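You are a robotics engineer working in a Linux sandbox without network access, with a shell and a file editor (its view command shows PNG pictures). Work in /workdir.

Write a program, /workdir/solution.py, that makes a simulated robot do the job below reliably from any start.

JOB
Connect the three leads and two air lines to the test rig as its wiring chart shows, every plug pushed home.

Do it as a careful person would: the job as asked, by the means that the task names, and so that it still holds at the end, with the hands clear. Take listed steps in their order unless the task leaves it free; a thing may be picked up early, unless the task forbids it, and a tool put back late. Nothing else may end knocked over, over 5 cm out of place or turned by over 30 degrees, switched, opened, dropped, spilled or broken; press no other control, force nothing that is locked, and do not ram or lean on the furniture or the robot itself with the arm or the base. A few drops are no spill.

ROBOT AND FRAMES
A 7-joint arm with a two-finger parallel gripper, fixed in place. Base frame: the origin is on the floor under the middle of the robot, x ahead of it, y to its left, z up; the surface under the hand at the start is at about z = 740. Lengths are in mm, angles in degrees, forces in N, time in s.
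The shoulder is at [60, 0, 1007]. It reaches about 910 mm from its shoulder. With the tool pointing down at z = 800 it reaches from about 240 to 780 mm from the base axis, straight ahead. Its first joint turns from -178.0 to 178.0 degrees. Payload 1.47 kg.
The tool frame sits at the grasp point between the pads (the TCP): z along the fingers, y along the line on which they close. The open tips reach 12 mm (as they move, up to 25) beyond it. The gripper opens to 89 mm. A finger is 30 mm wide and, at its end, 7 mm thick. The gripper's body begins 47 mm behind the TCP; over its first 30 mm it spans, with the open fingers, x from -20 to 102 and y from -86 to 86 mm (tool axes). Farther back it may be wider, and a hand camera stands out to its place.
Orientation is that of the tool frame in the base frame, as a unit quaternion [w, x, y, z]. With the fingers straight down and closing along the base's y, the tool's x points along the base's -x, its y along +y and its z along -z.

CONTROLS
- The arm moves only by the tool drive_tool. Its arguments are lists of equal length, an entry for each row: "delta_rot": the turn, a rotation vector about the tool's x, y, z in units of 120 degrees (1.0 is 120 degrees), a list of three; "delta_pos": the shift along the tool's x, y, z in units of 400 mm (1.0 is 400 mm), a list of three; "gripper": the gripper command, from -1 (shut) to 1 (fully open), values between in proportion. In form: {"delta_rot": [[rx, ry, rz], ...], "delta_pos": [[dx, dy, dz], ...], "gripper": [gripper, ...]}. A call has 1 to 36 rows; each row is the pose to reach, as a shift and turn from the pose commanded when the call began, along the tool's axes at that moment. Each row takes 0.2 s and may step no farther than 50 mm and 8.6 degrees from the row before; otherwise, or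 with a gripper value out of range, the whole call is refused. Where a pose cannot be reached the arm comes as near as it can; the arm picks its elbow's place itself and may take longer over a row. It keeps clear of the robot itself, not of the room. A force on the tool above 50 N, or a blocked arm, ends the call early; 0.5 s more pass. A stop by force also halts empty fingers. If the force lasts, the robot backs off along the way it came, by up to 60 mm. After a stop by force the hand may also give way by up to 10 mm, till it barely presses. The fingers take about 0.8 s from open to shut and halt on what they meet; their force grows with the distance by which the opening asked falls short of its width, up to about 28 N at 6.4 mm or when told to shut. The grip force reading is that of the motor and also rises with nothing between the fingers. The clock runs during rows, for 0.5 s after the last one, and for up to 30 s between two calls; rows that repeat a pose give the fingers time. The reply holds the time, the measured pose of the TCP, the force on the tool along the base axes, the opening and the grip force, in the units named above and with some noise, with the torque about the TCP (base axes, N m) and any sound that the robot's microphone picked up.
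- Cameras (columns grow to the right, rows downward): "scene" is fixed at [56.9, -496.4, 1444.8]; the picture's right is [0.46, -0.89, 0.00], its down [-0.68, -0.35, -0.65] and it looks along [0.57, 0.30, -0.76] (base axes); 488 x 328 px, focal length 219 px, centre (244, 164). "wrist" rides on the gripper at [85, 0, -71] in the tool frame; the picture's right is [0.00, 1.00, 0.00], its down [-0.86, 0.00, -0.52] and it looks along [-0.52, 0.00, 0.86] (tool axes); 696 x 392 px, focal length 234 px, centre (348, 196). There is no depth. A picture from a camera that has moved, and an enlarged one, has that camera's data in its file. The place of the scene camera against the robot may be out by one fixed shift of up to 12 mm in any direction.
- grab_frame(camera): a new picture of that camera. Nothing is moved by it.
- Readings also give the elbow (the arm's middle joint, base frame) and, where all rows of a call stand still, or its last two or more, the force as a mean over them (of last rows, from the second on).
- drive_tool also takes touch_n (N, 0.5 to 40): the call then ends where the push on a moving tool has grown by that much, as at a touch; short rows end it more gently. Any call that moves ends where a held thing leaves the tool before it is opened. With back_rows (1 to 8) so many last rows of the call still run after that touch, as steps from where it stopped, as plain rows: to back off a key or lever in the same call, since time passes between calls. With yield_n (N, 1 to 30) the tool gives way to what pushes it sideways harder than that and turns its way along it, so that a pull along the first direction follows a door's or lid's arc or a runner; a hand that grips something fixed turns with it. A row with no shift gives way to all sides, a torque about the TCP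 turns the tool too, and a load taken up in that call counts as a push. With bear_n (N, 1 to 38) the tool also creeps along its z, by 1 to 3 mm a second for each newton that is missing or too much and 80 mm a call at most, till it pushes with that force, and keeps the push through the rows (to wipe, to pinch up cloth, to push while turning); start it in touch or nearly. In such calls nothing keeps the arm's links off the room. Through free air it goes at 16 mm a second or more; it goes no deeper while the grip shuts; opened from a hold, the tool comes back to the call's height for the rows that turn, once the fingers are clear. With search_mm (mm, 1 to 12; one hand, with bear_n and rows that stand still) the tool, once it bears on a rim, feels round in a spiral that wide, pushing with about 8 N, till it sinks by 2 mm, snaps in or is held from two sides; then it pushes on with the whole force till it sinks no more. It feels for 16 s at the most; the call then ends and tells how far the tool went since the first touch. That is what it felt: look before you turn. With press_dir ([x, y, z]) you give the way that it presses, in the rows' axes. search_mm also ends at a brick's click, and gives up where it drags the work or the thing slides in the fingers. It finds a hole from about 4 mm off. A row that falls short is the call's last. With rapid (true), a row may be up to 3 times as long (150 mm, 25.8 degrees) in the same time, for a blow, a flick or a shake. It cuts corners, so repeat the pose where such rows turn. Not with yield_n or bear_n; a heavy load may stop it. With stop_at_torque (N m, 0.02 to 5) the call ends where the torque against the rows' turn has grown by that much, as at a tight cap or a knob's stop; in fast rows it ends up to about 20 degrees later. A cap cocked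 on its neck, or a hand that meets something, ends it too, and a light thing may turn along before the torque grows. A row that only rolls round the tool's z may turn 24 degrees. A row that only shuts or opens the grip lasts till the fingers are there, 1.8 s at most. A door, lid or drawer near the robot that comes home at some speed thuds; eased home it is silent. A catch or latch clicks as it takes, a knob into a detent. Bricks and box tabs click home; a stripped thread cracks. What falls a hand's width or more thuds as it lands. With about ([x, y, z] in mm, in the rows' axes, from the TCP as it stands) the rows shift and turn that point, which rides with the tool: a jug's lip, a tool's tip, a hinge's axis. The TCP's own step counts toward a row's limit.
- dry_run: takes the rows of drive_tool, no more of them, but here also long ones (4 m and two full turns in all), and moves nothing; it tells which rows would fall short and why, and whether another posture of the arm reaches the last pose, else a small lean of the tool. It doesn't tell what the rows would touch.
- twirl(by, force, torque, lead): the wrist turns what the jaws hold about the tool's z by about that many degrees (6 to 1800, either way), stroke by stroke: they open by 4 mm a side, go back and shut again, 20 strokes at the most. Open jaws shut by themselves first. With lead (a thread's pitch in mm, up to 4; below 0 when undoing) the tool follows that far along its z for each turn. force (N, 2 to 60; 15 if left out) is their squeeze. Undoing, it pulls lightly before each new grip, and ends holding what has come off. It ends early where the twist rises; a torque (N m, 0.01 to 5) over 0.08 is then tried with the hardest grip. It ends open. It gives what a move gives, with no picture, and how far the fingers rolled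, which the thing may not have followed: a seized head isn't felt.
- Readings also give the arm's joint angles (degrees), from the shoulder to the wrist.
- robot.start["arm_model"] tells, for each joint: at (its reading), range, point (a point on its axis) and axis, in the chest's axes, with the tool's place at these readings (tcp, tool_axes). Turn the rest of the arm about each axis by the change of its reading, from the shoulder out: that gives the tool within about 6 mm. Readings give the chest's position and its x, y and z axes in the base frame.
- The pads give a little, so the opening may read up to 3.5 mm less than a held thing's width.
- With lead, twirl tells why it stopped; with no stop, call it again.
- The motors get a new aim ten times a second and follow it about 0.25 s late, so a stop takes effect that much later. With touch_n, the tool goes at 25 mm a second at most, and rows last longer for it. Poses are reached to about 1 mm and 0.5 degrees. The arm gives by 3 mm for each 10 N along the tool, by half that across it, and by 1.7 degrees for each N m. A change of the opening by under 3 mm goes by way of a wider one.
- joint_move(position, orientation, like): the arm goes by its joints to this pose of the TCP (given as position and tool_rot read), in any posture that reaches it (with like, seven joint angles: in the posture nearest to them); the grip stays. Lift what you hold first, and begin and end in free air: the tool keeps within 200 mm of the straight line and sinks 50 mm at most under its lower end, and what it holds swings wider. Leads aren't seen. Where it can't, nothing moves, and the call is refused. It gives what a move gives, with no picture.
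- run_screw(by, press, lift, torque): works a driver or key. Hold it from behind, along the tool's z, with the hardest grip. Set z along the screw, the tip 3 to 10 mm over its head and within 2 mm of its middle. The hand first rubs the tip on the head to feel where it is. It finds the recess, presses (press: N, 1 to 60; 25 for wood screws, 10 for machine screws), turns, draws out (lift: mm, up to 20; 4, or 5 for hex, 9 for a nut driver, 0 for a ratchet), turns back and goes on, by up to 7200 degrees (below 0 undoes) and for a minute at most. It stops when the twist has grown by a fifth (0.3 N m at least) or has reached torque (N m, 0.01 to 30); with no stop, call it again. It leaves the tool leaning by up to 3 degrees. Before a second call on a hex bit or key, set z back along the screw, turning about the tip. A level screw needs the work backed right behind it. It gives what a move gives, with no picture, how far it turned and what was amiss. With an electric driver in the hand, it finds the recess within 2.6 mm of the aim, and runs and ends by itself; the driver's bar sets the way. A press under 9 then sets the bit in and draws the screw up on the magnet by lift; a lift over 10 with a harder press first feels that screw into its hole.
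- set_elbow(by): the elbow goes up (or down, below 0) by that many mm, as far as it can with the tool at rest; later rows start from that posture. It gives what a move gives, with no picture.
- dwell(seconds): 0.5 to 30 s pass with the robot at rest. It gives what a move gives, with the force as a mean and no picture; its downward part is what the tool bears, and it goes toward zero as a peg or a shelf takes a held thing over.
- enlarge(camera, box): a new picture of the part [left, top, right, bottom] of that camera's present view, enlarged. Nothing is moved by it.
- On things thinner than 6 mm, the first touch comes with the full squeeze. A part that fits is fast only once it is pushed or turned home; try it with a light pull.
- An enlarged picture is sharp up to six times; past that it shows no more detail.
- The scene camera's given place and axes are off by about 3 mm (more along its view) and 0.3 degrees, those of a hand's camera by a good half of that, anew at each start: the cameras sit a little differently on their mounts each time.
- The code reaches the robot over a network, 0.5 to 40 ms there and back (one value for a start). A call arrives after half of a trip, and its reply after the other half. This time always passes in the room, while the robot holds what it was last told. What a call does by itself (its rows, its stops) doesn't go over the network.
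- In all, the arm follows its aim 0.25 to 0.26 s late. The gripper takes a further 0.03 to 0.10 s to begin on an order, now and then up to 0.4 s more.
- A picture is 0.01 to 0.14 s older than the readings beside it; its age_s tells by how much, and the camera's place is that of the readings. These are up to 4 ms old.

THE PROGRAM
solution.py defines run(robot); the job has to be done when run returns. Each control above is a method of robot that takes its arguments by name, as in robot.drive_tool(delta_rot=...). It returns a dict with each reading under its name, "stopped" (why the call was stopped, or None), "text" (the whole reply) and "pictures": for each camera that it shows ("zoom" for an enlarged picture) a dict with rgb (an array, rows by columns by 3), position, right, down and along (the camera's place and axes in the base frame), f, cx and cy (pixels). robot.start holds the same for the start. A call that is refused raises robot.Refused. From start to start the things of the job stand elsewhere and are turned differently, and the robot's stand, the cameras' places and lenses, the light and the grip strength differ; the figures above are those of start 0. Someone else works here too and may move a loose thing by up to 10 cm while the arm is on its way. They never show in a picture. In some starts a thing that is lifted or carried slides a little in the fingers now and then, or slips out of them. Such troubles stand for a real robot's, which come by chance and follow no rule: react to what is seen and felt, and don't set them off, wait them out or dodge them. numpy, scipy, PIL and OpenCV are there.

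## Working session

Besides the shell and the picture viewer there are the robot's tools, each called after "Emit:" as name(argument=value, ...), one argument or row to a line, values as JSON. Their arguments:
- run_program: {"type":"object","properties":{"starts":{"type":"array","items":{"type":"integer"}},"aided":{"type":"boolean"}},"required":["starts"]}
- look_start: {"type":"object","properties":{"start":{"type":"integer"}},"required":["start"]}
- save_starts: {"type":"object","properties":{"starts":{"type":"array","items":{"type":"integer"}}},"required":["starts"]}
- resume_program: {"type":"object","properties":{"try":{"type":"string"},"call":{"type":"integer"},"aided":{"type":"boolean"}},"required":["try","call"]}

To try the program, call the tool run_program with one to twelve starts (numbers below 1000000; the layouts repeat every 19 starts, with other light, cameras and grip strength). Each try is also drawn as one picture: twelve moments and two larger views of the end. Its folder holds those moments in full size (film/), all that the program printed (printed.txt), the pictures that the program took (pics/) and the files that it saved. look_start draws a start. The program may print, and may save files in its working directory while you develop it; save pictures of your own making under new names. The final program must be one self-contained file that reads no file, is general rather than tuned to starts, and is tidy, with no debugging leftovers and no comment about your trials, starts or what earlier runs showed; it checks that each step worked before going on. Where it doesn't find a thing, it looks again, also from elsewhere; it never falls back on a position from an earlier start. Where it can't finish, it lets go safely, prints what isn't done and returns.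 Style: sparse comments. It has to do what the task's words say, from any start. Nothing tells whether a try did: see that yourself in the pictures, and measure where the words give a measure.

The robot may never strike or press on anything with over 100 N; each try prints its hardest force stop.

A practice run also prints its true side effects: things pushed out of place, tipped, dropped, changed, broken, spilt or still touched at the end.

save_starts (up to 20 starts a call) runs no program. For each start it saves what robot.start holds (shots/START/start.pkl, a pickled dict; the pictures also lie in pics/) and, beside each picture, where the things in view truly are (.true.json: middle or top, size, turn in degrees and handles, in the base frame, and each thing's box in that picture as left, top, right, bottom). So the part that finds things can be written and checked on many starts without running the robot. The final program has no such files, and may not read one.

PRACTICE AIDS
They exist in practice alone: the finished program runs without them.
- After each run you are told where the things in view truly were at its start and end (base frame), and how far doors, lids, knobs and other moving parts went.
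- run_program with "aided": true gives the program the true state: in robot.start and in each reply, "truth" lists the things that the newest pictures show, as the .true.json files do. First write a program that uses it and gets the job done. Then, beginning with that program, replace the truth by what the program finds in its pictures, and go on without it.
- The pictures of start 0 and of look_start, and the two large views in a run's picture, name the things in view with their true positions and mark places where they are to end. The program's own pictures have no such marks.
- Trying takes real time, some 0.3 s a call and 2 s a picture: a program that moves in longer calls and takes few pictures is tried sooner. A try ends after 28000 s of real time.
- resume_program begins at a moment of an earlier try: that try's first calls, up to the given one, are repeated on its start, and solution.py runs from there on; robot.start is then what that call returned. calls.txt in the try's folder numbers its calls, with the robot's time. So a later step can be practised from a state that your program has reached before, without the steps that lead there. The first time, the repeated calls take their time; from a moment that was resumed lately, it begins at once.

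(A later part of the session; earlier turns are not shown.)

```bash
cd /workdir && sed -n 520,960p solution.py
```

```text
def fit_plug(plug, looks, anchor, slack):
    """Refines a plug's pose from its outline in one or more looks, each (view, colour map, hidden pixels).

    The pose is drawn gently toward anchor, by slack in each of its five values. Its score is the share of the
    outline that was found where it should be.
    """
    for reach in (4.0, 3.0, 2.0, 1.2, 0.8):
        edges = [(view, *find_edges(view, shade, hidden, plug, reach)) for view, shade, hidden in looks]

        def misses(pose):
            trial = Plug(plug.colour, pose)
            return np.concatenate([((view.project(trial.point(points)) - pixels) * normals).sum(1) / scale
                                   for view, points, normals, pixels, scale, _ in edges])

        def residuals(pose):
            return np.concatenate([soften(misses(pose), reach / 4), (pose - anchor) / slack * 0.5])

        pose = least_squares(residuals, plug.pose, max_nfev=12).x
        plug = Plug(plug.colour, pose, (np.abs(misses(pose)) < 0.6).sum() / max(sum(edge[-1] for edge in edges), 25))
    return plug


def identify(rough, look):
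    """The best fit near a rough pose, trying the plug either way round."""
    fits = []
    for turn, slide in itertools.product((0, 180), (0, -5, 5)):
        front = rough.middle + ((COLLAR + BODY) / 2 + slide) * direction(rough.heading + turn)
        start = Plug(rough.colour, [*front, rough.heading + turn, 0])
        fits.append(fit_plug(start, [look], start.pose, ON_BENCH))
        if fits[-1].score > 0.9:
            break
    return max(fits, key=lambda plug: plug.score)


class Ground:
    """Places on the bench, with their distance from whatever a picture shows to be in the way."""
    STEP = 2.0

    def __init__(self, rig, view, blocked):
        self.rig = rig
        self.corner = np.array([-300.0, -320.0, 2.0])
        self.grid = plane_grid(rig.point(self.corner), rig.axes[0], rig.axes[1], 1030, 320 + BENCH_DEPTH, self.STEP)
        self.pixels = view.project(self.grid)
        free = sample(blocked, self.pixels, 1.0) < 0.35
        self.distances = self.STEP * cv2.distanceTransform(free.astype(np.uint8), cv2.DIST_L2, 5)
        self.places = self.grid[::3, ::3].reshape(-1, 3)

    def room(self, points):
        return sample(self.distances, (self.rig.local(points) - self.corner)[..., :2] / self.STEP + 0.5)

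    def showing(self, shade):
        return self.grid[sample(shade, self.pixels) > 0.45]


def meeting_points(view, shades, grid):
    """Places where two leads touch or cross."""
    pixels = view.project(grid)
    near = [cv2.dilate((sample(shade, pixels) > 0.45).astype(np.uint8), np.ones((5, 5), np.uint8)) for shade in shades]
    return grid[np.sum(near, axis=0) > 1]


def lies_over(view, upper, lower, points):
    """The area (square mm) in which one lead interrupts another near these points."""
    low, high = points.min(0) - (25, 25, -3), points.max(0) + 25
    pixels = view.project(plane_grid(low, (1, 0, 0), (0, 1, 0), *(high - low)[:2], 0.5))
    upper, lower = sample(upper, pixels), sample(lower, pixels)
    spots = np.argwhere((upper > 0.55) & (upper > lower + 0.3))[:, None, ::-1] + 0.5
    steps = np.array([2 * r * direction(h)[:2] for r in (4, 6, 9) for h in range(0, 180, 8)])
    if not len(spots):
        return 0.0
    return (np.minimum(sample(lower, spots + steps), sample(lower, spots - steps)).max(1) > 0.6).sum() / 4


def lengths_along(points, start):
    """Distance of each point of a cable from start, measured along the cable and across small gaps."""
    tree = cKDTree(points)
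    return dijkstra(tree.sparse_distance_matrix(tree, 12.0), indices=tree.query(start)[1])


def straight_pieces(points):
    """Number, middle and heading (either way round) of the points where a single cable runs."""
    tree = cKDTree(points)
    for k in range(0, len(points), 3):
        near = points[tree.query_ball_point(points[k], 14.0)]
        if len(near) >= 12:
            spread, axes = np.linalg.eigh(np.cov(near[:, :2].T))
            if spread[0] < 2.6 ** 2 and spread[1] > 7.0 ** 2:
                yield k, near.mean(0), np.degrees(np.arctan2(axes[1, 1], axes[0, 1]))


def azimuth(position):
    return np.degrees(np.arctan2(position[1], position[0] - SHOULDER[0]))


def wrist_turn(position, yaw):
    """About what the last joint reads at this pose; yaw counts whole turns."""
    return 180.0 + azimuth(position) - yaw


def easiest_yaw(position, heading):
    return heading + 360.0 * round(wrist_turn(position, heading) / 360.0)


def viewing_yaw(position, heading):
    """The yaw nearest to a heading that keeps the last joint well inside its range."""
    return wrist_turn(position, np.clip(wrap(wrist_turn(position, heading)), -166.0, 166.0))


def spare_reach(position, *angles):
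    """How much farther from the shoulder's axis the hand could be."""
    wrist = position - SHOULDER - WRIST_LENGTH * tool_axes(*angles or (0,))[:, 2]
    return np.sqrt(max(ARM_REACH ** 2 - wrist[2] ** 2, 0.0)) - np.linalg.norm(wrist[:2])


def pulled_in(position, *angles):
    """The position, moved toward the shoulder till it is within reach."""
    return position + min(spare_reach(position, *angles), 0.0) * direction(azimuth(position))


@functools.lru_cache
def hand_points(opening):
    """A cloud of points on the gripper, the camera and the wrist, in tool axes."""
    wide = opening / 2 + 42
    boxes = finger_boxes(opening) + [((-20, -wide, -77), (20, wide, -47)), ((20, -50, -77), (102, 50, -47)),
                                     ((-48, -max(wide, 60), -260), (110, max(wide, 60), -77))]
    return np.vstack([list(itertools.product(*(np.linspace(a, b, int(np.clip(abs(b - a) / 10, 2, 8)))
                                               for a, b in zip(low, high)))) for low, high in boxes])


class Hand:
    """Moves the gripper by position, yaw, pitch and roll, and takes pictures with its camera."""

    def __init__(self, robot):
        self.robot = robot
        self.mount = np.zeros(6)
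        self.opening = MAX_OPENING
        self.yaw = 0.0
        self.latched = False
        self.note(robot.start)
        self.yaw += 360.0 * round((wrist_turn(self.position, self.yaw) - robot.start["joint angles"][6]) / 360.0)
        self.note(robot.start)
        picture = robot.start["pictures"]["wrist"]
        axes = Rotation.from_matrix(np.array([picture[k] for k in ("right", "down", "along")]).T).as_matrix()
        self.camera = (picture["position"] - self.position) @ self.tool, self.tool.T @ axes
        self.lens = View(picture, robot.start, self.camera, self.mount)

    def note(self, reading):
        self.reading = reading
        self.position, self.tool = measured_pose(reading)
        self.turn = self.tool @ tool_axes(0).T
        self.yaw += wrap(np.degrees(np.arctan2(self.turn[1, 0], self.turn[0, 0])) - self.yaw)
        self.pitch, self.roll = np.degrees([np.arcsin(self.turn[2, 0]), np.arctan2(self.turn[2, 1], self.turn[2, 2])])
        self.pose = np.array([*self.position, self.yaw, self.pitch, self.roll])
        self.width = reading["grip_width"]
        self.force = np.array(reading.get("mean force", reading["ft_force"]), float)
        heard = str(reading.get("heard", ""))
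        if "snap" in heard or "pop" in heard:
            self.latched = heard.rfind("snap") > heard.rfind("pop")

    def drive(self, shifts, turns=None, **options):
        """Rows of shifts (base axes, mm) and turns (tool axes, degrees) from the pose now commanded."""
        shifts = np.asarray(shifts, float)
        turns = np.zeros_like(shifts) if turns is None else np.asarray(turns)
        options = {name: value for name, value in options.items() if value is not None}
        self.note(self.robot.drive_tool(delta_pos=(shifts @ self.tool / 400).tolist(), delta_rot=(turns / 120).tolist(),
                                        gripper=[2 * self.opening / MAX_OPENING - 1] * len(shifts), **options))
        return not self.reading["stopped"]

    def move(self, position, yaw=None, pitch=0.0, roll=0.0, step=40.0, **options):
        """A straight, eased move. Tells whether the hand got there."""
        start = self.pose
        way = np.array([*position, self.yaw if yaw is None else yaw, pitch, roll]) - start
        count = int(1.5 * max(np.linalg.norm(way[:3]) / step, np.abs(way[3:]).sum() / 7.0)) + 1
        t = np.arange(1, count + 1) / count
        path = start + (3 * t ** 2 - 2 * t ** 3)[:, None] * way
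        for rows in np.array_split(path, int(np.ceil(count / (36 if abs(way[3]) < 170 else 21)))):
            turns = Rotation.from_matrix([self.tool.T @ tool_axes(*row[3:]) for row in rows]).as_rotvec(degrees=True)
            finished = self.drive(rows[:, :3] - self.position, turns, **options)
            if not finished or "short by" in self.reading["text"]:
                return False
        return True

    def settle(self, position, *angles, **options):
        """A move, followed by small ones till the readings agree with the aim."""
        for _ in range(4):
            if not self.move(position, *angles, **options):
                return False
            if np.linalg.norm(position - self.position) < 0.5:
                break
        return True

    def straighten(self):
        """Brings the elbow back over the middle, where the joints have most room, leaving the hand where it is."""
        joints = self.reading["joint angles"]
        if abs(joints[2]) > 35:
            like = [azimuth(self.position), 0.0, 0.0, joints[3], 0.0, joints[5], wrist_turn(self.position, self.yaw)]
            try:
                self.note(self.robot.joint_move(position=self.reading["position"], orientation=self.reading["tool_rot"], like=like))
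            except self.robot.Refused as refusal:
                print("Posture kept:", refusal)

    def shift(self, way, **options):
        count = int(np.linalg.norm(way) / 4) + 1
        return self.drive(np.arange(1, count + 1)[:, None] / count * way, **options)

    def grip(self, opening):
        self.opening = opening
        self.drive(np.zeros((3, 3)))

    def rest(self, seconds=0.6):
        self.note(self.robot.dwell(seconds=seconds))

    def mean_force(self):
        self.rest()
        return self.force

    def camera_offset(self, *angles):
        return tool_axes(*angles) @ self.camera[0]

    def look(self, target=None, span=0.0):
        """A picture from the hand; with a target, enlarged to show span mm round it from top to bottom."""
        if target is None:
            reply = self.robot.grab_frame(camera="wrist")
            return View(reply["pictures"]["wrist"], self.reading, self.camera, self.mount)
        self.rest()
        lens = self.lens
        same = lens.tcp + lens.tool @ self.tool.T @ (target - self.position)
        half = lens.size / 2 * np.clip(span * lens.f / ((same - lens.place) @ lens.axes[:, 2]) / lens.size[1], 0.18, 1)
        middle = np.clip(lens.project(same), half, lens.size - half)
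        reply = self.robot.enlarge(camera="wrist", box=np.round([*(middle - half), *(middle + half)]).astype(int).tolist())
        return View(reply["pictures"]["zoom"], self.reading, self.camera, self.mount)


class Trouble(Exception):
    pass


class Survey:
    """What is known about the bench, and the looking that finds it out."""

    def __init__(self, robot):
        self.robot = robot
        self.hand = Hand(robot)
        self.bench = self.rig = self.chart = self.wiring = None
        self.seated = set()
        self.tried = []

    def seated_boxes(self):
        return [((SOCKETS[name] - 8, 0, SOCKET_H - 8), (SOCKETS[name] + 8, BOOT, SOCKET_H + 8)) for name in self.seated]

    def clearance(self, position, *angles):
        return self.distance(position + hand_points(max(self.hand.opening, GRASP_OPENING)) @ tool_axes(*angles).T)

    def distance(self, points):
        """Least distance of some points from the rig, the plugs in it and the chart."""
        local = self.rig.local(points)
        gaps = [np.linalg.norm(np.maximum(np.maximum(np.array(low) - local, local - high), 0), axis=1).min()
                for low, high in RIG_BOXES + self.seated_boxes()]
        return min(gaps + [self.chart.distance(points).min()])

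    def travel(self, position, yaw, pitch=0.0, roll=0.0):
        """Takes the hand to a pose in free air, rising as far as the way there needs."""
        start, goal = self.hand.pose, np.array([*pulled_in(position, yaw, pitch, roll), yaw, pitch, roll])
        if self.clearance(goal[:3], *goal[3:]) <= 0:
            raise Trouble("there is no room for the hand")
        room = min(25, *(self.clearance(p[:3], *p[3:]) - 1 for p in (start, goal)))
        upright = abs(goal[3] - start[3]) > 120
        for height in np.arange(860, 1130, 30):
            route = [start]
            for pose in (start, goal):
                angles = (pose[3], 0.0, 0.0) if upright else pose[3:]
                if pose[2] < height - 5 or np.abs(pose[3:] - angles).max() > 3:
                    route.append(np.array([*pulled_in(np.array([*pose[:2], max(pose[2], height)]), *angles), *angles]))
            route.append(goal)
            if all(self.clearance(p[:3], *p[3:]) >= room for a, b in zip(route, route[1:]) for p in np.linspace(a, b, 14)):
                break
        for pose in route[1:]:
            if not self.hand.move(pose[:3], *pose[3:]):
                raise Trouble("the arm did not get there")

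    def go_near(self, position, *angles):
        """For a look, it is enough to get as near to a pose as the arm can."""
        with contextlib.suppress(Trouble):
            self.travel(position, *angles)

    def look_down(self, s, d, turn):
        """A picture from high above, with the camera over (s, d) and facing by turn from the rig's heading."""
        heading = self.rig.heading + turn
        position = pulled_in(self.rig.point(s, d, 385) - self.hand.camera_offset(heading))
        self.go_near(position, easiest_yaw(position, heading))
        if self.chart.distance(position[None] - 80 * UP)[0] > 240:
            self.hand.straighten()
        return self.hand.look()

    def find_fixtures(self):
        hand = self.hand
        self.rig = self.chart = None
        hand.move(np.array([*hand.position[:2], max(hand.position[2], 1060.0)]))
        for x, y, z, pitch in ((430, -60, 1060, 0), (420, -60, 1170, 25), (400, 90, 1130, 10), (400, -240, 1130, 10),
                               (480, -60, 1150, 0), (330, -60, 1100, 15)):
            position = np.array([x, y, z], float)
            hand.move(position, viewing_yaw(position, 0.0), pitch)
            view = hand.look()
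            self.bench = bench_colour(view) if self.bench is None else self.bench
            self.rig = self.rig or find_rig(view, self.bench)
            self.chart = (pitch > 0 and find_chart(view, self.bench)) or self.chart
            if self.rig and self.chart:
                return
        raise Trouble("the rig or its chart was not found")

    def study_chart(self):
        hand, readings = self.hand, []
        for back, aside in ((370, 0), (400, 50), (400, -50), (340, 0), (440, 0)):
            middle, heading = self.chart.point(0.0, 140.0), self.chart.pose[2]
            camera = middle - back * direction(heading) + aside * direction(heading + 90) + 0.8 * back * UP
            position = camera - hand.camera_offset(heading, 35)
            self.go_near(position, viewing_yaw(position, heading), 35)
            view = hand.look(middle, 340)
            self.chart = find_chart(view, self.bench, self.chart) or self.chart
            wiring = read_chart(view, self.chart)
            if wiring and wiring in readings:
                self.wiring = wiring
                return
            readings.append(wiring)
        raise Trouble("the chart could not be read")

    def study_rig(self):
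        """Measures the sockets from several sides, which also shows how the camera sits on the hand."""
        hand, views = self.hand, []
        for s, turn, away, h in ((80, 40, 150, 175), (200, 15, 165, 195), (340, 35, 150, 175), (320, -30, 150, 175),
                                 (150, -15, 130, 170), (110, 10, 130, 170), (380, 0, 130, 170), (230, -15, 170, 200)):
            target = self.rig.point(s, 0, SOCKET_H)
            heading = viewing_yaw(target - 60 * direction(self.rig.heading + turn), self.rig.heading + turn)
            camera = self.rig.point(s, 0, h) - away * direction(heading)
            self.go_near(camera - hand.camera_offset(heading, 12), heading, 12)
            views.append(hand.look(target, 190))
            rings = [ring for view in views for ring in find_rings(view, self.rig, 12)]
            if len(views) >= 5 and len(rings) >= 8:
                rig, mount, misses = fit_rig(rings, self.rig, hand.mount)
                good = [ring for ring, miss in zip(rings, misses) if miss < 0.5]
                if len({name for _, name, _ in good}) >= 7 and len({id(view) for view, _, _ in good}) >= 4:
                    self.rig, hand.mount = rig, mount
                    return
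        raise Trouble("the sockets could not be measured")

    def survey(self):
        self.hand.grip(MAX_OPENING)
        self.find_fixtures()
        self.study_chart()
        self.study_rig()
        self.hand.grip(GRASP_OPENING)
        return True

    def examine(self, view, colour):
        """The view, its map of one colour, and the pixels where no loose plug can be seen."""
        solids = [self.rig.point(corners(*box)) for box in RIG_BOXES + self.seated_boxes()]
        hidden = view.hand(2) | view.covered(solids + [self.chart.solid()], 1)
        return view, likeness(view.rgb, self.bench, colour) * ~hidden, hidden

    def ground(self, view, colour):
        return Ground(self.rig, view, cable_map(view, self.bench, colour) + self.examine(view, colour)[2])

    def loose_plugs(self, look, colour):
        view, shade, _ = look
        return [plug for plug in spot_plugs(view, shade, colour)
                if self.rig.local(plug.middle)[1] < BENCH_DEPTH and unit(view.place - plug.middle)[2] > 0.55]

    def free_sockets(self, colour):
        return [name for name in self.wiring[colour] if name not in self.seated]

    def stations(self, near):
        """Places to look down from, beginning with those that show most of the bench near a point."""
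        s, d, _ = self.rig.local(near)
        fixed = [(-220, -10, -90), (640, -10, 90), (40, 30, 180), (400, 30, 180), (40, -190, 180), (400, -190, 180)]
        fixed.sort(key=lambda station: np.hypot(station[0] - s, station[1] + 60 * (station[2] == 180) - d))
        return [(s, 30, 180)] * int(d > 20 and -130 < s < 600) + fixed

    def next_lead(self, colours):
        """The lead to connect next and where it lies: one that is on top, and one in the way before the others."""
        near = self.rig.point(560 if colours[0] in AIR_LINES else -130, -10, 0)
        for station in self.stations(near):
            view = self.look_down(*station)
            looks = {colour: self.examine(view, colour) for colour in colours}
            places = {colour: [plug.middle for plug in self.loose_plugs(look, colour)] for colour, look in looks.items()}
            costs = {colour: min(np.hypot(max(-s, s - 425, 0), d - 100) for s, d, _ in self.rig.local(np.array(spots)))
                     for colour, spots in places.items() if spots}
            for a, b in itertools.combinations(colours, 2):
                points = meeting_points(view, [looks[a][1], looks[b][1]], self.ground(view, a).grid)
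                if len(points) and a in costs and b in costs:
                    close = self.hand.look(points.mean(0), np.ptp(points, axis=0).max() + 90)
                    shades = [(self.examine(close, colour)[1] - 0.5 * (colour == "black")).clip(0, 1) for colour in (a, b)]
                    lead = lies_over(close, *shades, points) - lies_over(close, *shades[::-1], points)
                    costs[b if lead > 0 else a] += 1000 * (abs(lead) > 4)
            if costs:
                colour = min(costs, key=costs.get)
                return colour, places[colour][0]
        return colours[0], near

    def grasp(self, plug, turns):
        """Pose of the hand for taking a plug, and its room there.

        The hand is turned from the plug's heading by one of turns. At 180 the wrist is in the middle of its range at
        the sockets, so that is preferred. It leans where the rig or the reach asks for it.
        """
        options = []
        leans = [np.zeros(2)] + [LEAN * direction(h)[:2] for h in range(0, 360, 45)]
        for turn, back, lean in itertools.product(turns, (0, 4), leans):
            angles = (easiest_yaw(plug.middle, plug.heading + turn), *lean)
            axes = tool_axes(*angles)
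            position = plug.front - (GRASP_BACK + back) * plug.axis - GRASP_RISE * axes[:, 2]
            lowest = position[2] + (hand_points(GRASP_OPENING) @ axes[2]).min()
            position -= max(self.rig.origin[2] + 1.7 - lowest, 0) * axes[:, 2]
            sight = np.linspace(plug.middle, position - CLOSE_LOOK * axes[:, 2] + self.hand.camera_offset(*angles), 12)
            room = min(self.clearance(position, *angles), self.distance(sight) - 4, spare_reach(position, *angles) + 2)
            value = min(room, 9) - 0.4 * (back + np.linalg.norm(lean)) + 4 * (turn > 0 and room > 3)
            options.append((value, np.array([*position, *angles]), room, turn))
        return max(options, key=lambda option: option[0])[1:]

    def grasp_turns(self, colour):
        """The second plug of a lead cannot be spun freely, so it is taken only the preferred way round."""
        return (180, 0)[:len(self.free_sockets(colour))]

    def clutter(self, view, middle, heading):
        """How much cable lies where the fingers would come down on either side of a point."""
        spots = [middle + t * direction(heading) + s * direction(heading + 90)
                 for t in range(-18, 19, 3) for s in (-21, -18, -15, -12, 12, 15, 18, 21)]
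        return sample(cable_map(view, self.bench), view.project(spots)).mean()

    def tries_at(self, point):
        return sum(np.linalg.norm(point - place) < 25 for place in self.tried)

    def awkwardness(self, plug, view):
        """A cost for picking this plug: doubt about it, things beside it, and little room for the hand."""
        pose, room, turn = self.grasp(plug, self.grasp_turns(plug.colour))
        clutter = self.clutter(view, plug.front - GRASP_BACK * plug.axis - 4 * UP, plug.heading)
        return (3 * max(0.75 - plug.score, 0) + 4 * clutter + 0.05 * max(12 - room, 0) + 0.05 * np.linalg.norm(pose[4:])
                + 0.3 * (turn == 0) + 1.5 * (room < -1.0 or room == 0) + self.tries_at(plug.middle))

    def choose_plug(self, colour, near):
        """The cost, the loose plug that is best taken, the side on which its partner lies, and the view."""
```

```bash
cd /workdir && sed -n 960,1421p solution.py
```

```text
        """The cost, the loose plug that is best taken, the side on which its partner lies, and the view."""
        options, cables = [], []
        for station in self.stations(near):
            view = self.look_down(*station)
            look = self.examine(view, colour)
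            plugs = self.loose_plugs(look, colour)
            cables.append((len(self.ground(view, colour).showing(look[1])), station))
            for plug in plugs:
                others = [other for other in plugs if other is not plug]
                side = np.sign((plug.middle - others[0].middle) @ plug.axes[1]) if others else 0
                options.append((self.awkwardness(plug, view), plug, side, station))
            if any(option[0] < 1.0 for option in options) or sum(p.score > 0.6 for p in plugs) >= len(self.free_sockets(colour)):
                break
        return min(options, key=lambda option: option[0], default=(np.inf, None, 0, max(cables)[1]))

    def measure(self, plug):
        """Looks at a loose plug from one side and then from over it; gives its exact pose and the turn to take it by."""
        hand, colour = self.hand, plug.colour
        yaw = self.grasp(plug, self.grasp_turns(colour))[0][3]
        spots = [pulled_in(plug.middle + 130 * UP + aside * plug.axes[1] - back * direction(yaw))
                 for aside in (-75, 75) for back in (0, 30)]
        self.travel(max(spots, key=lambda p: min(self.clearance(p, yaw), 40) + self.rig.local(p)[1] / 50
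                        + min(self.distance(np.linspace(plug.middle, p + hand.camera_offset(yaw), 15)), 12) * 3
                        - abs(np.linalg.norm(p[:2]) - 520) / 20), yaw)
        looks = [self.examine(hand.look(plug.middle, 140), colour)]
        near = [p for p in self.loose_plugs(looks[0], colour) if np.linalg.norm(p.middle - plug.middle) < 30]
        plug = identify(min(near, key=lambda p: np.linalg.norm(p.middle - plug.middle) - 40 * p.score, default=plug), looks[0])
        if plug.score < 0.45:
            raise Trouble("the plug is not where it was seen")
        pose, room, turn = self.grasp(plug, self.grasp_turns(colour))
        if room < 0.5:
            raise Trouble("there is no room for the fingers")
        up = -tool_axes(*pose[3:])[:, 2]
        self.travel(pose[:3] + 100 * up, *pose[3:])
        if not hand.move(pose[:3] + CLOSE_LOOK * up, *pose[3:], touch_n=6.0):
            raise Trouble("the hand did not get over the plug")
        looks.append(self.examine(hand.look(plug.middle, 90), colour))
        anchor = np.array([*plug.front[:2], self.rig.origin[2] + RADIUS, plug.pose[3], 0.0])
        plug = fit_plug(plug, looks, anchor, ON_BENCH)
        if max(plug.front[2], (plug.front - BODY * plug.axis)[2]) < anchor[2] + (2.8 if abs(plug.tilt) < 2.5 else 1.2):
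            plug = fit_plug(plug, looks, anchor, FLAT)
        if fit_plug(plug, looks[1:], plug.pose, FLAT).score < 0.4:
            raise Trouble("the plug was not seen clearly")
        return plug, turn

    def plug_in(self, name, gap=0.0):
        colour = next(colour for colour, pair in self.wiring.items() if name in pair)
        return Plug(colour, [*(self.rig.socket(name) - gap * self.rig.inward), self.rig.heading, 0.0])

    def gap_seen(self, view, name):
        """How far the right plug's collar stands off a socket, or None where the view shows no such plug."""
        look = (view, likeness(view.rgb, self.bench, self.plug_in(name).colour), view.hand(2))
        starts = [self.plug_in(name, gap) for gap in (0.0, 5.0, 10.0)]
        seen = max((fit_plug(start, [look], start.pose, IN_SOCKET) for start in starts), key=lambda plug: plug.score)
        s, gap, _ = self.rig.local(seen.front)
        return gap if seen.score > 0.45 and abs(s - SOCKETS[name]) < 3 and -3 < gap < PIN[seen.colour] else None

    def look_at_sockets(self, s, aside=0.0):
        target, heading = self.rig.point(s, 18, SOCKET_H), self.rig.heading + 180
        position = self.rig.point(s + aside, 0, 215) - self.hand.camera_offset(heading)
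        self.travel(position, easiest_yaw(position, heading))
        return self.hand.look(target, 110)


class Job(Survey):
    """The handling of the leads."""

    def __init__(self, robot):
        super().__init__(robot)
        self.held = self.taken_from = self.front = self.whereabouts = self.unchecked = None
        self.pushed_again = []

    def pick(self, plug):
        hand = self.hand
        self.tried.append(plug.middle)
        plug, turn = self.measure(plug)
        pose = self.grasp(plug, [turn])[0]
        pose[3] = hand.yaw + wrap(pose[3] - hand.yaw)
        if not self.come_down(pose[:3], pose[3:]):
            self.slide_in(plug, pose[:3], pose[3:])
        self.close_on(plug)
        self.check_held()
        self.carry(hand.position - 45 * hand.tool[:, 2], *pose[3:])

    def come_down(self, position, angles):
        """Lowers the open fingers to a place, or onto a cable that lies there; fails where they meet more."""
        hand = self.hand
        if hand.settle(position, *angles, touch_n=6.0):
            return True
        return np.linalg.norm(hand.position - position) < 4.2 and hand.shift(0.5 * UP)

    def slide_in(self, plug, position, angles):
        """Comes down beyond one end of a crowded plug and slides the fingers along it, past its neighbour."""
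        hand, over = self.hand, CLOSE_LOOK * UP
        for offset in np.array([42, -38, 60, -60]) * (1 if self.tries_at(plug.middle) % 2 else -1):
            start = position + offset * direction(plug.heading)
            if min(self.clearance(start, *angles), spare_reach(start, *angles) + 2) > 2:
                hand.move(np.array([*hand.position[:2], position[2]]) + over, *angles)
                hand.move(start + over, *angles, touch_n=6.0)
                if self.come_down(start, angles):
                    if hand.settle(np.array([*position[:2], hand.position[2]]), *angles, touch_n=6.0):
                        return
        raise Trouble("the fingers cannot get down beside the plug")

    def close_on(self, plug):
        hand = self.hand
        hand.grip(0.0)
        if not 12.5 < hand.width < 15.2:
            raise Trouble("the fingers do not hold the plug")
        offset = (plug.front - hand.position) @ hand.turn
        turn = 180.0 * (plug.axis @ hand.turn[:, 0] < 0)
        self.held = Plug(plug.colour, [offset[0], 0.0, offset[2], turn, plug.tilt - hand.pitch * direction(turn)[0]])
        self.taken_from = hand.pose

    def held_plug(self):
        hand, held = self.hand, self.held
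        tilt = np.degrees(np.arcsin(hand.turn[2] @ held.axis))
        return Plug(held.colour, [*(hand.position + hand.turn @ held.front), hand.yaw + held.heading, tilt])

    def check_held(self):
        """Sees that the plug is still where the fingers took it, and allows for a tilt that its cable gave it."""
        hand, expected = self.hand, self.held_plug()
        view = hand.look(expected.middle, 70)
        look = (view, likeness(view.rgb, self.bench, expected.colour), np.zeros(view.rgb.shape[:2], bool))
        seen = fit_plug(expected, [look], expected.pose, IN_HAND)
        across = np.cross(hand.tool[:, 1], unit(expected.middle - view.place))
        slide = (seen.middle - expected.middle) @ across
        if abs(slide) > 4.0:
            raise Trouble("the plug has slid in the fingers")
        if abs(seen.tilt - expected.tilt) > 3.0 and seen.score > 0.6:
            held = self.held
            tilt = held.tilt + seen.tilt - expected.tilt
            front = held.front + GRASP_BACK * (direction(held.heading, tilt) - held.axis)
            self.held = Plug(held.colour, [*front, held.heading, tilt])

    def carry(self, position, yaw=None, pitch=0.0, roll=0.0, free=False):
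        """Moves what the hand holds; unless the lead hangs free, it stops at the first pull."""
        hand = self.hand
        width, yaw = hand.width, hand.yaw if yaw is None else yaw
        arrived = hand.move(pulled_in(position, yaw, pitch, roll), yaw, pitch, roll, 30.0, touch_n=None if free else SNAG)
        self.whereabouts = hand.position
        if hand.width < 0.7 * width:
            raise Trouble("the lead slipped out of the fingers")
        if not arrived:
            raise Trouble("the lead was held back")

    def plan_lead(self, colour, side):
        """The socket for the first plug, and a free place for the second to lie in meanwhile."""
        ground = self.ground(self.front, colour)
        s, d, _ = self.rig.local(ground.places).T
        room = np.minimum(ground.room(ground.places), 80)
        plans = []
        for name, toward in zip(sorted(self.wiring[colour], key=SOCKETS.get), (1, -1)):
            aside = toward * (s - SOCKETS[name])
            value = room - 1.5 * np.abs(d - 135) - 0.5 * np.abs(aside - 180) + 10 * side * toward
            value[(aside < 130) | (aside > 210)] = -np.inf
            plans.append((value.max(), name, ground.places[value.argmax()]))
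        return max(plans, key=lambda plan: plan[0])[1:]

    def bring_lead(self, name, landing):
        """Lifts the whole lead by one plug, takes it round the rig, and lays the other plug down at landing."""
        def high(s, d):
            points = [self.rig.point(s, d, h) for h in np.linspace(HANG_HEIGHT, TOUCH_DOWN + 30, 8)]
            return pulled_in(next((point for point in points if spare_reach(point) >= 0), points[-1]))

        s, d, _ = self.rig.local(high(*self.rig.local(self.hand.position)[:2]))
        if d < 40:
            s = min(s, -110) if s < 210 else max(s, 535)
        self.carry(high(s, d))
        if d < 40:
            self.carry(high(s, 70), free=True)
        s, d, _ = self.rig.local(landing)
        s += 35 * np.sign(s - SOCKETS[name])
        hang, socket = high(s, d + 5 - HANG_BEHIND), self.rig.socket(name)
        yaw = easiest_yaw(socket, self.rig.heading + self.held.heading)
        if abs(wrist_turn(socket, yaw)) > 165:
            # Turning too far swings the elbow aside, which leaves the wrist some play at the socket.
            self.carry(hang, wrist_turn(hang, 195 * np.sign(wrist_turn(socket, yaw))), free=True)
        self.carry(hang, yaw, free=True)
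        self.hand.rest(1.5)
        self.carry(np.array([*self.hand.position[:2], TABLE + TOUCH_DOWN]), free=True)
        self.carry(self.rig.point(SOCKETS[name], 45, 200), free=True)
        self.carry(self.rig.point(SOCKETS[name], 45, 110), free=True)
        self.whereabouts = landing

    def bring_plug(self, name):
        s, d, _ = self.rig.local(self.hand.position)
        self.carry(self.rig.point(s, d, 115 if d > 20 else 140))
        if d < 70:
            self.carry(self.rig.point(s, 80, 115))
        self.carry(self.rig.point(SOCKETS[name], 75, 115), easiest_yaw(self.rig.socket(name), self.rig.heading + self.held.heading))

    def line_up(self, name, gap):
        """Sets the held plug in line with a socket, its pin this far from the face."""
        yaw = self.hand.yaw + wrap(self.rig.heading + self.held.heading - self.hand.yaw)
        pitch = -self.held.tilt * np.sign(self.held.axis[0])
        front = self.rig.socket(name) - (PIN[self.held.colour] + gap) * self.rig.inward + DROOP * UP
        if not self.hand.settle(front - tool_axes(yaw, pitch) @ tool_axes(0).T @ self.held.front, yaw, pitch, touch_n=8.0):
            raise Trouble("the plug met something before the socket")

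    def gap(self):
        return self.rig.local(self.held_plug().front)[1]

    def load(self, pull):
        """Moves along the socket's axis till the hand pulls on the plug with about this force."""
        for _ in range(4):
            force = self.hand.mean_force() @ self.rig.inward
            if abs(force - pull) < 0.9:
                break
            self.hand.shift(np.clip((force - pull) / STIFFNESS, -2.0 if force > -3 else -8.0, 3.0) * self.rig.inward)
        return self.hand.mean_force() @ self.rig.inward

    def press(self, rocking=0.0, **options):
        """Bears on the plug along the socket's axis, rocking it up and down about its pin by so many degrees."""
        hand = self.hand
        turns = np.outer(rocking * np.sin(np.linspace(0, 2 * np.pi, 25)[1:]) if rocking else np.zeros(8), (0, 1, 0))
        if rocking:
            options["about"] = ((self.held_plug().front + 5 * self.rig.inward - hand.position) @ hand.tool).tolist()
        hand.drive(0 * turns, turns, bear_n=PUSH, press_dir=(self.rig.inward @ hand.tool).tolist(), **options)

    def withdraw(self):
        self.hand.shift(-max(PIN[self.held.colour] + 4 - self.gap(), 4) * self.rig.inward)

    def insert(self, name):
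        hand, pin = self.hand, PIN[self.held.colour]
        self.line_up(name, 14.0)
        self.check_held()
        self.line_up(name, 4.0)
        hand.latched, self.unchecked = False, name
        hand.shift((pin + 14) * self.rig.inward, touch_n=7.0)
        if self.gap() < pin - 3.0:
            self.press()
        if not hand.latched and self.gap() > pin - 6.0:
            self.withdraw()
            self.line_up(name, 4.0)
            self.press(search_mm=5.0)
            self.press()
        self.finish_push()

    def finish_push(self):
        """Rocks a plug that sticks, tries it with a light pull if no snap was heard, and lets go."""
        hand = self.hand
        for rocking in (5.0, 7.0):
            if not hand.latched and -3.0 < self.gap() < PIN[self.held.colour] - 1:
                self.press(rocking)
        if not hand.latched:
            if self.load(2.5) < 1.2 or self.gap() > 3.0:
                self.withdraw()
                raise Trouble("the plug did not go home")
            self.press()
        self.load(-1.5)
        self.seated.add(self.unchecked)
        self.let_go()

    def let_go(self):
        hand = self.hand
        hand.grip(GRASP_OPENING)
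        self.held = None
        rise = max(TABLE + 135 - hand.position[2], 0)
        wrist = hand.reading["joint angles"][6]
        angles = hand.pose[3:] + (4.0 * np.sign(wrist) * (abs(wrist) > 172), 0, 0)
        if rise > 1:
            hand.move(hand.position, *angles)
            hand.move(pulled_in(hand.position + rise * UP, *angles), *angles, touch_n=SNAG)

    def set_down(self):
        """Lays what is still held where it was taken from, or on the nearest free part of the bench, and lets go."""
        hand = self.hand
        if self.held is not None and hand.width > 2 and hand.position[2] > TABLE + 40:
            ground = self.ground(self.front, self.held.colour)
            away = np.linalg.norm((ground.places - hand.position)[:, :2], axis=1)
            value = np.minimum(ground.room(ground.places), 45) - 0.15 * away - 0.5 * np.abs(self.rig.local(ground.places)[:, 1] - 100)
            pose = np.array([*(ground.places[value.argmax()] + TIP * UP), hand.yaw, 0.0, 0.0])
            if np.linalg.norm((self.taken_from[:3] - hand.position)[:2]) < max(away[value.argmax()], 60) and self.taken_from[2] < TABLE + 40:
                pose = self.taken_from
            height = max(hand.position[2], TABLE + 115)
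            for place, angles in ((hand.position, hand.pose[3:]), (pose, pose[3:])):
                hand.move(pulled_in(np.array([*place[:2], height]), *angles), *angles, touch_n=SNAG + 2)
            hand.move(pose[:3], *pose[3:], touch_n=3.0)
            self.whereabouts = hand.position
        self.let_go()

    def find_hold(self, view, colour, plug):
        """The best place to take a cable by: its cost, its middle, the heading toward the plug and the length to it."""
        points = self.ground(view, colour).showing(self.examine(view, colour)[1])
        if len(points) < 30:
            return (np.inf,)
        if plug is None:
            lengths = lengths_along(points, self.tether(colour, np.median(points, axis=0)))
            end = points[np.where(np.isfinite(lengths), lengths, 0).argmax()]
        lengths = lengths_along(points, end if plug is None else plug.middle)
        options = []
        for k, middle, heading in straight_pieces(points):
            if (20 if plug is None else 45) < lengths[k] < 220:
                near = np.linalg.norm(points - middle, axis=1) < 14
                heading += 180 * (((points[near] - middle) @ direction(heading)) @ (lengths[near] - lengths[k]) > 0)
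                position = middle + TIP * UP
                room = min(self.clearance(position, heading), spare_reach(position), BENCH_DEPTH - self.rig.local(middle)[1])
                cost = 0.2 * max(15 - room, 0) + 0.01 * abs(lengths[k] - 65) + self.tries_at(middle)
                options.append((cost, middle, heading, lengths[k]))
        options = sorted(options, key=lambda option: option[0])[:40]
        options = [(cost + 8 * self.clutter(view, *hold[:2]), *hold) for cost, *hold in options]
        return min(options, key=lambda option: option[0], default=(np.inf,))

    def tether(self, colour, otherwise):
        """Where the lead's cable leaves a plug that is already seated."""
        ends = [self.rig.point(SOCKETS[name], BOOT, 2) for name in self.wiring[colour] if name in self.seated]
        return (ends + [otherwise])[0]

    def pinch(self, colour, middle, heading):
        hand = self.hand
        self.tried.append(middle)
        for height in (120, 90, 70):
            self.travel(middle + height * UP, hand.yaw + wrap(heading - hand.yaw) if height < 120 else easiest_yaw(middle, heading))
            view = hand.look(middle, 110)
            pieces = list(straight_pieces(self.ground(view, colour).showing(self.examine(view, colour)[1])))
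            _, place, along = min(pieces, key=lambda piece: np.linalg.norm(piece[1] - middle), default=(0, middle + 99, 0))
            if np.linalg.norm(place - middle) > 30:
                raise Trouble("the cable is not where it was seen")
            middle, heading = place, heading + wrap(2 * (along - heading)) / 2
        angles = (hand.yaw + wrap(heading - hand.yaw),)
        hand.move(middle + 55 * UP, *angles, touch_n=SNAG)
        hand.settle(np.array([*middle[:2], self.rig.origin[2] + TIP + 0.6]), *angles, touch_n=4.0)
        hand.grip(0.0)
        self.held, self.taken_from = Plug(colour, np.zeros(5)), hand.pose
        if not 0.7 < hand.width < 6.5:
            raise Trouble("the fingers do not hold the cable")

    def relay(self, colour, view, middle, heading, length):
        """Takes a lead by its cable and lays its awkward plug on free ground."""
        hand = self.hand
        ground, tether = self.ground(view, colour), self.tether(colour, middle - (CABLE_LENGTH - length) / 2 * direction(heading))
        places, plans = ground.places, []
        for turn in range(-150, 151, 30):
            way = direction(heading + turn)
            ends = places + length * way
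            room = np.min([ground.room(places + t * way) for t in (0, length / 2, length, length + 35)], axis=0)
            radius = np.linalg.norm((ends - SHOULDER)[:, :2], axis=1)
            value = (np.minimum(room, 55) - 0.15 * np.linalg.norm(places - middle, axis=1) - 0.1 * abs(turn)
                     + 25 * unit(places - tether + 1e-6) @ way - np.maximum(radius - 620, 0) - np.maximum(300 - radius, 0)
                     - np.maximum(np.maximum(self.rig.local(ends), self.rig.local(places))[:, 1] - 150, 0)
                     - np.maximum(np.linalg.norm(places - tether, axis=1) - (CABLE_LENGTH - length - 40), 0))
            plans.append((value.max(), places[value.argmax()], turn))
        _, place, turn = max(plans, key=lambda plan: plan[0])
        self.pinch(colour, middle, heading)
        yaw = easiest_yaw(place, hand.yaw + turn)
        self.carry(hand.position + 110 * UP)
        self.carry(place + 135 * UP + 25 * direction(yaw), yaw)
        hand.move(place + (TIP + 3) * UP, touch_n=4.0)
        self.whereabouts = place + length * direction(yaw)
        self.let_go()

    def connect_plug(self, colour):
        """Seats one more plug of a lead, or makes that easier."""
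        names = self.free_sockets(colour)
        if len(names) == 2:
            self.front = self.look_down(np.mean([SOCKETS[name] for name in names]), 30, 180)
        cost, plug, side, station = self.choose_plug(colour, self.whereabouts)
        if cost > 2.0:
            view = self.look_down(*station)
            hold = self.find_hold(view, colour, plug)
            if hold[0] + 1.0 < cost:
                return self.relay(colour, view, *hold[1:])
            if plug is None:
                raise Trouble("the lead was not found")
        if len(names) == 2:
            name, landing = self.plan_lead(colour, side)
            self.pick(plug)
            self.bring_lead(name, landing)
        else:
            name = names[0]
            self.pick(plug)
            self.bring_plug(name)
        self.insert(name)
        self.tried = []

    def confirm(self, name, view=None):
        """Sees whether a plug is home, and pushes it again if it stands proud."""
        self.unchecked = None
        gap = view and self.gap_seen(view, name)
        for aside in (0, 60, -60):
            if gap is None:
                gap = self.gap_seen(self.look_at_sockets(SOCKETS[name], aside), name)
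        if gap is None:
            self.seated.discard(name)
            self.whereabouts = self.rig.point(SOCKETS[name], 100, 0)
            return False
        self.seated.add(name)
        home = gap <= PROUD * min(1 + self.pushed_again.count(name), 2.5)
        if not home:
            self.push_again(name, gap)
        return home

    def push_again(self, name, gap):
        plug = self.plug_in(name, gap)
        position = plug.front - GRASP_BACK * plug.axis + GRASP_RISE * UP
        self.pushed_again.append(name)
        self.travel(position + 80 * UP, easiest_yaw(position, plug.heading + 180))
        if not self.hand.settle(position, self.hand.yaw, touch_n=6.0):
            raise Trouble("the fingers met something on the way down")
        self.seated.discard(name)
        self.close_on(plug)
        self.hand.latched, self.unchecked = gap < 2.0, name
        self.press()
        self.finish_push()

    def attempt(self, step, *arguments):
        """Runs a step; where it fails, says why and frees the hand."""
        try:
            return step(*arguments)
        except (Trouble, self.robot.Refused, ValueError, IndexError, cv2.error) as trouble:
            print("Setback:", trouble)
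        if step != self.let_go:
            self.attempt(self.let_go if step == self.set_down else self.set_down)

    def check_last_plug(self):
        for _ in range(4):
            if self.unchecked:
                self.attempt(self.confirm, self.unchecked)

    def connect(self, colours):
        colours = [colour for colour in colours if self.free_sockets(colour)]
        while colours:
            colour, self.whereabouts = self.attempt(self.next_lead, colours) or (colours[0], self.hand.position)
            colours.remove(colour)
            for _ in range(12):
                if self.free_sockets(colour):
                    self.attempt(self.connect_plug, colour)
                    self.check_last_plug()

    def all_home(self):
        """Looks along the row of sockets; tells whether every plug was seen to be home."""
        home = []
        for names in np.array_split(list(SOCKETS), 4):
            view = self.look_at_sockets(np.mean([SOCKETS[name] for name in names]))
            for name in names:
                home.append(self.attempt(self.confirm, name, view))
                self.check_last_plug()
        return all(home)

    def run(self):
        """Does the job; tells whether every plug was seen to be home in the end."""
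        if not any(self.attempt(self.survey) for _ in range(3)):
            return False
        for _ in range(4):
            self.connect([colour for colour in PIN if colour not in AIR_LINES])
            self.connect(AIR_LINES)
            done = self.attempt(self.all_home)
            if done:
                break
        position = self.rig.point(210, 110, 330)
        self.attempt(self.go_near, position, easiest_yaw(position, self.rig.heading + 180))
        return done


def run(robot):
    job = Job(robot)
    if job.run():
        print("All ten plugs are home.")
    else:
        missing = [name for name in SOCKETS if name not in job.seated]
        print("Not connected: " + ", ".join(missing) if missing else "Not every plug was seen to be fully home.")
```

```bash
cd /workdir && python -m pyflakes solution.py 2>&1 | head; grep -n -i "debug\|truth\|open(" solution.py; cp solution.py final_v1.py
```

```text
python3.13: No module named pyflakes
```

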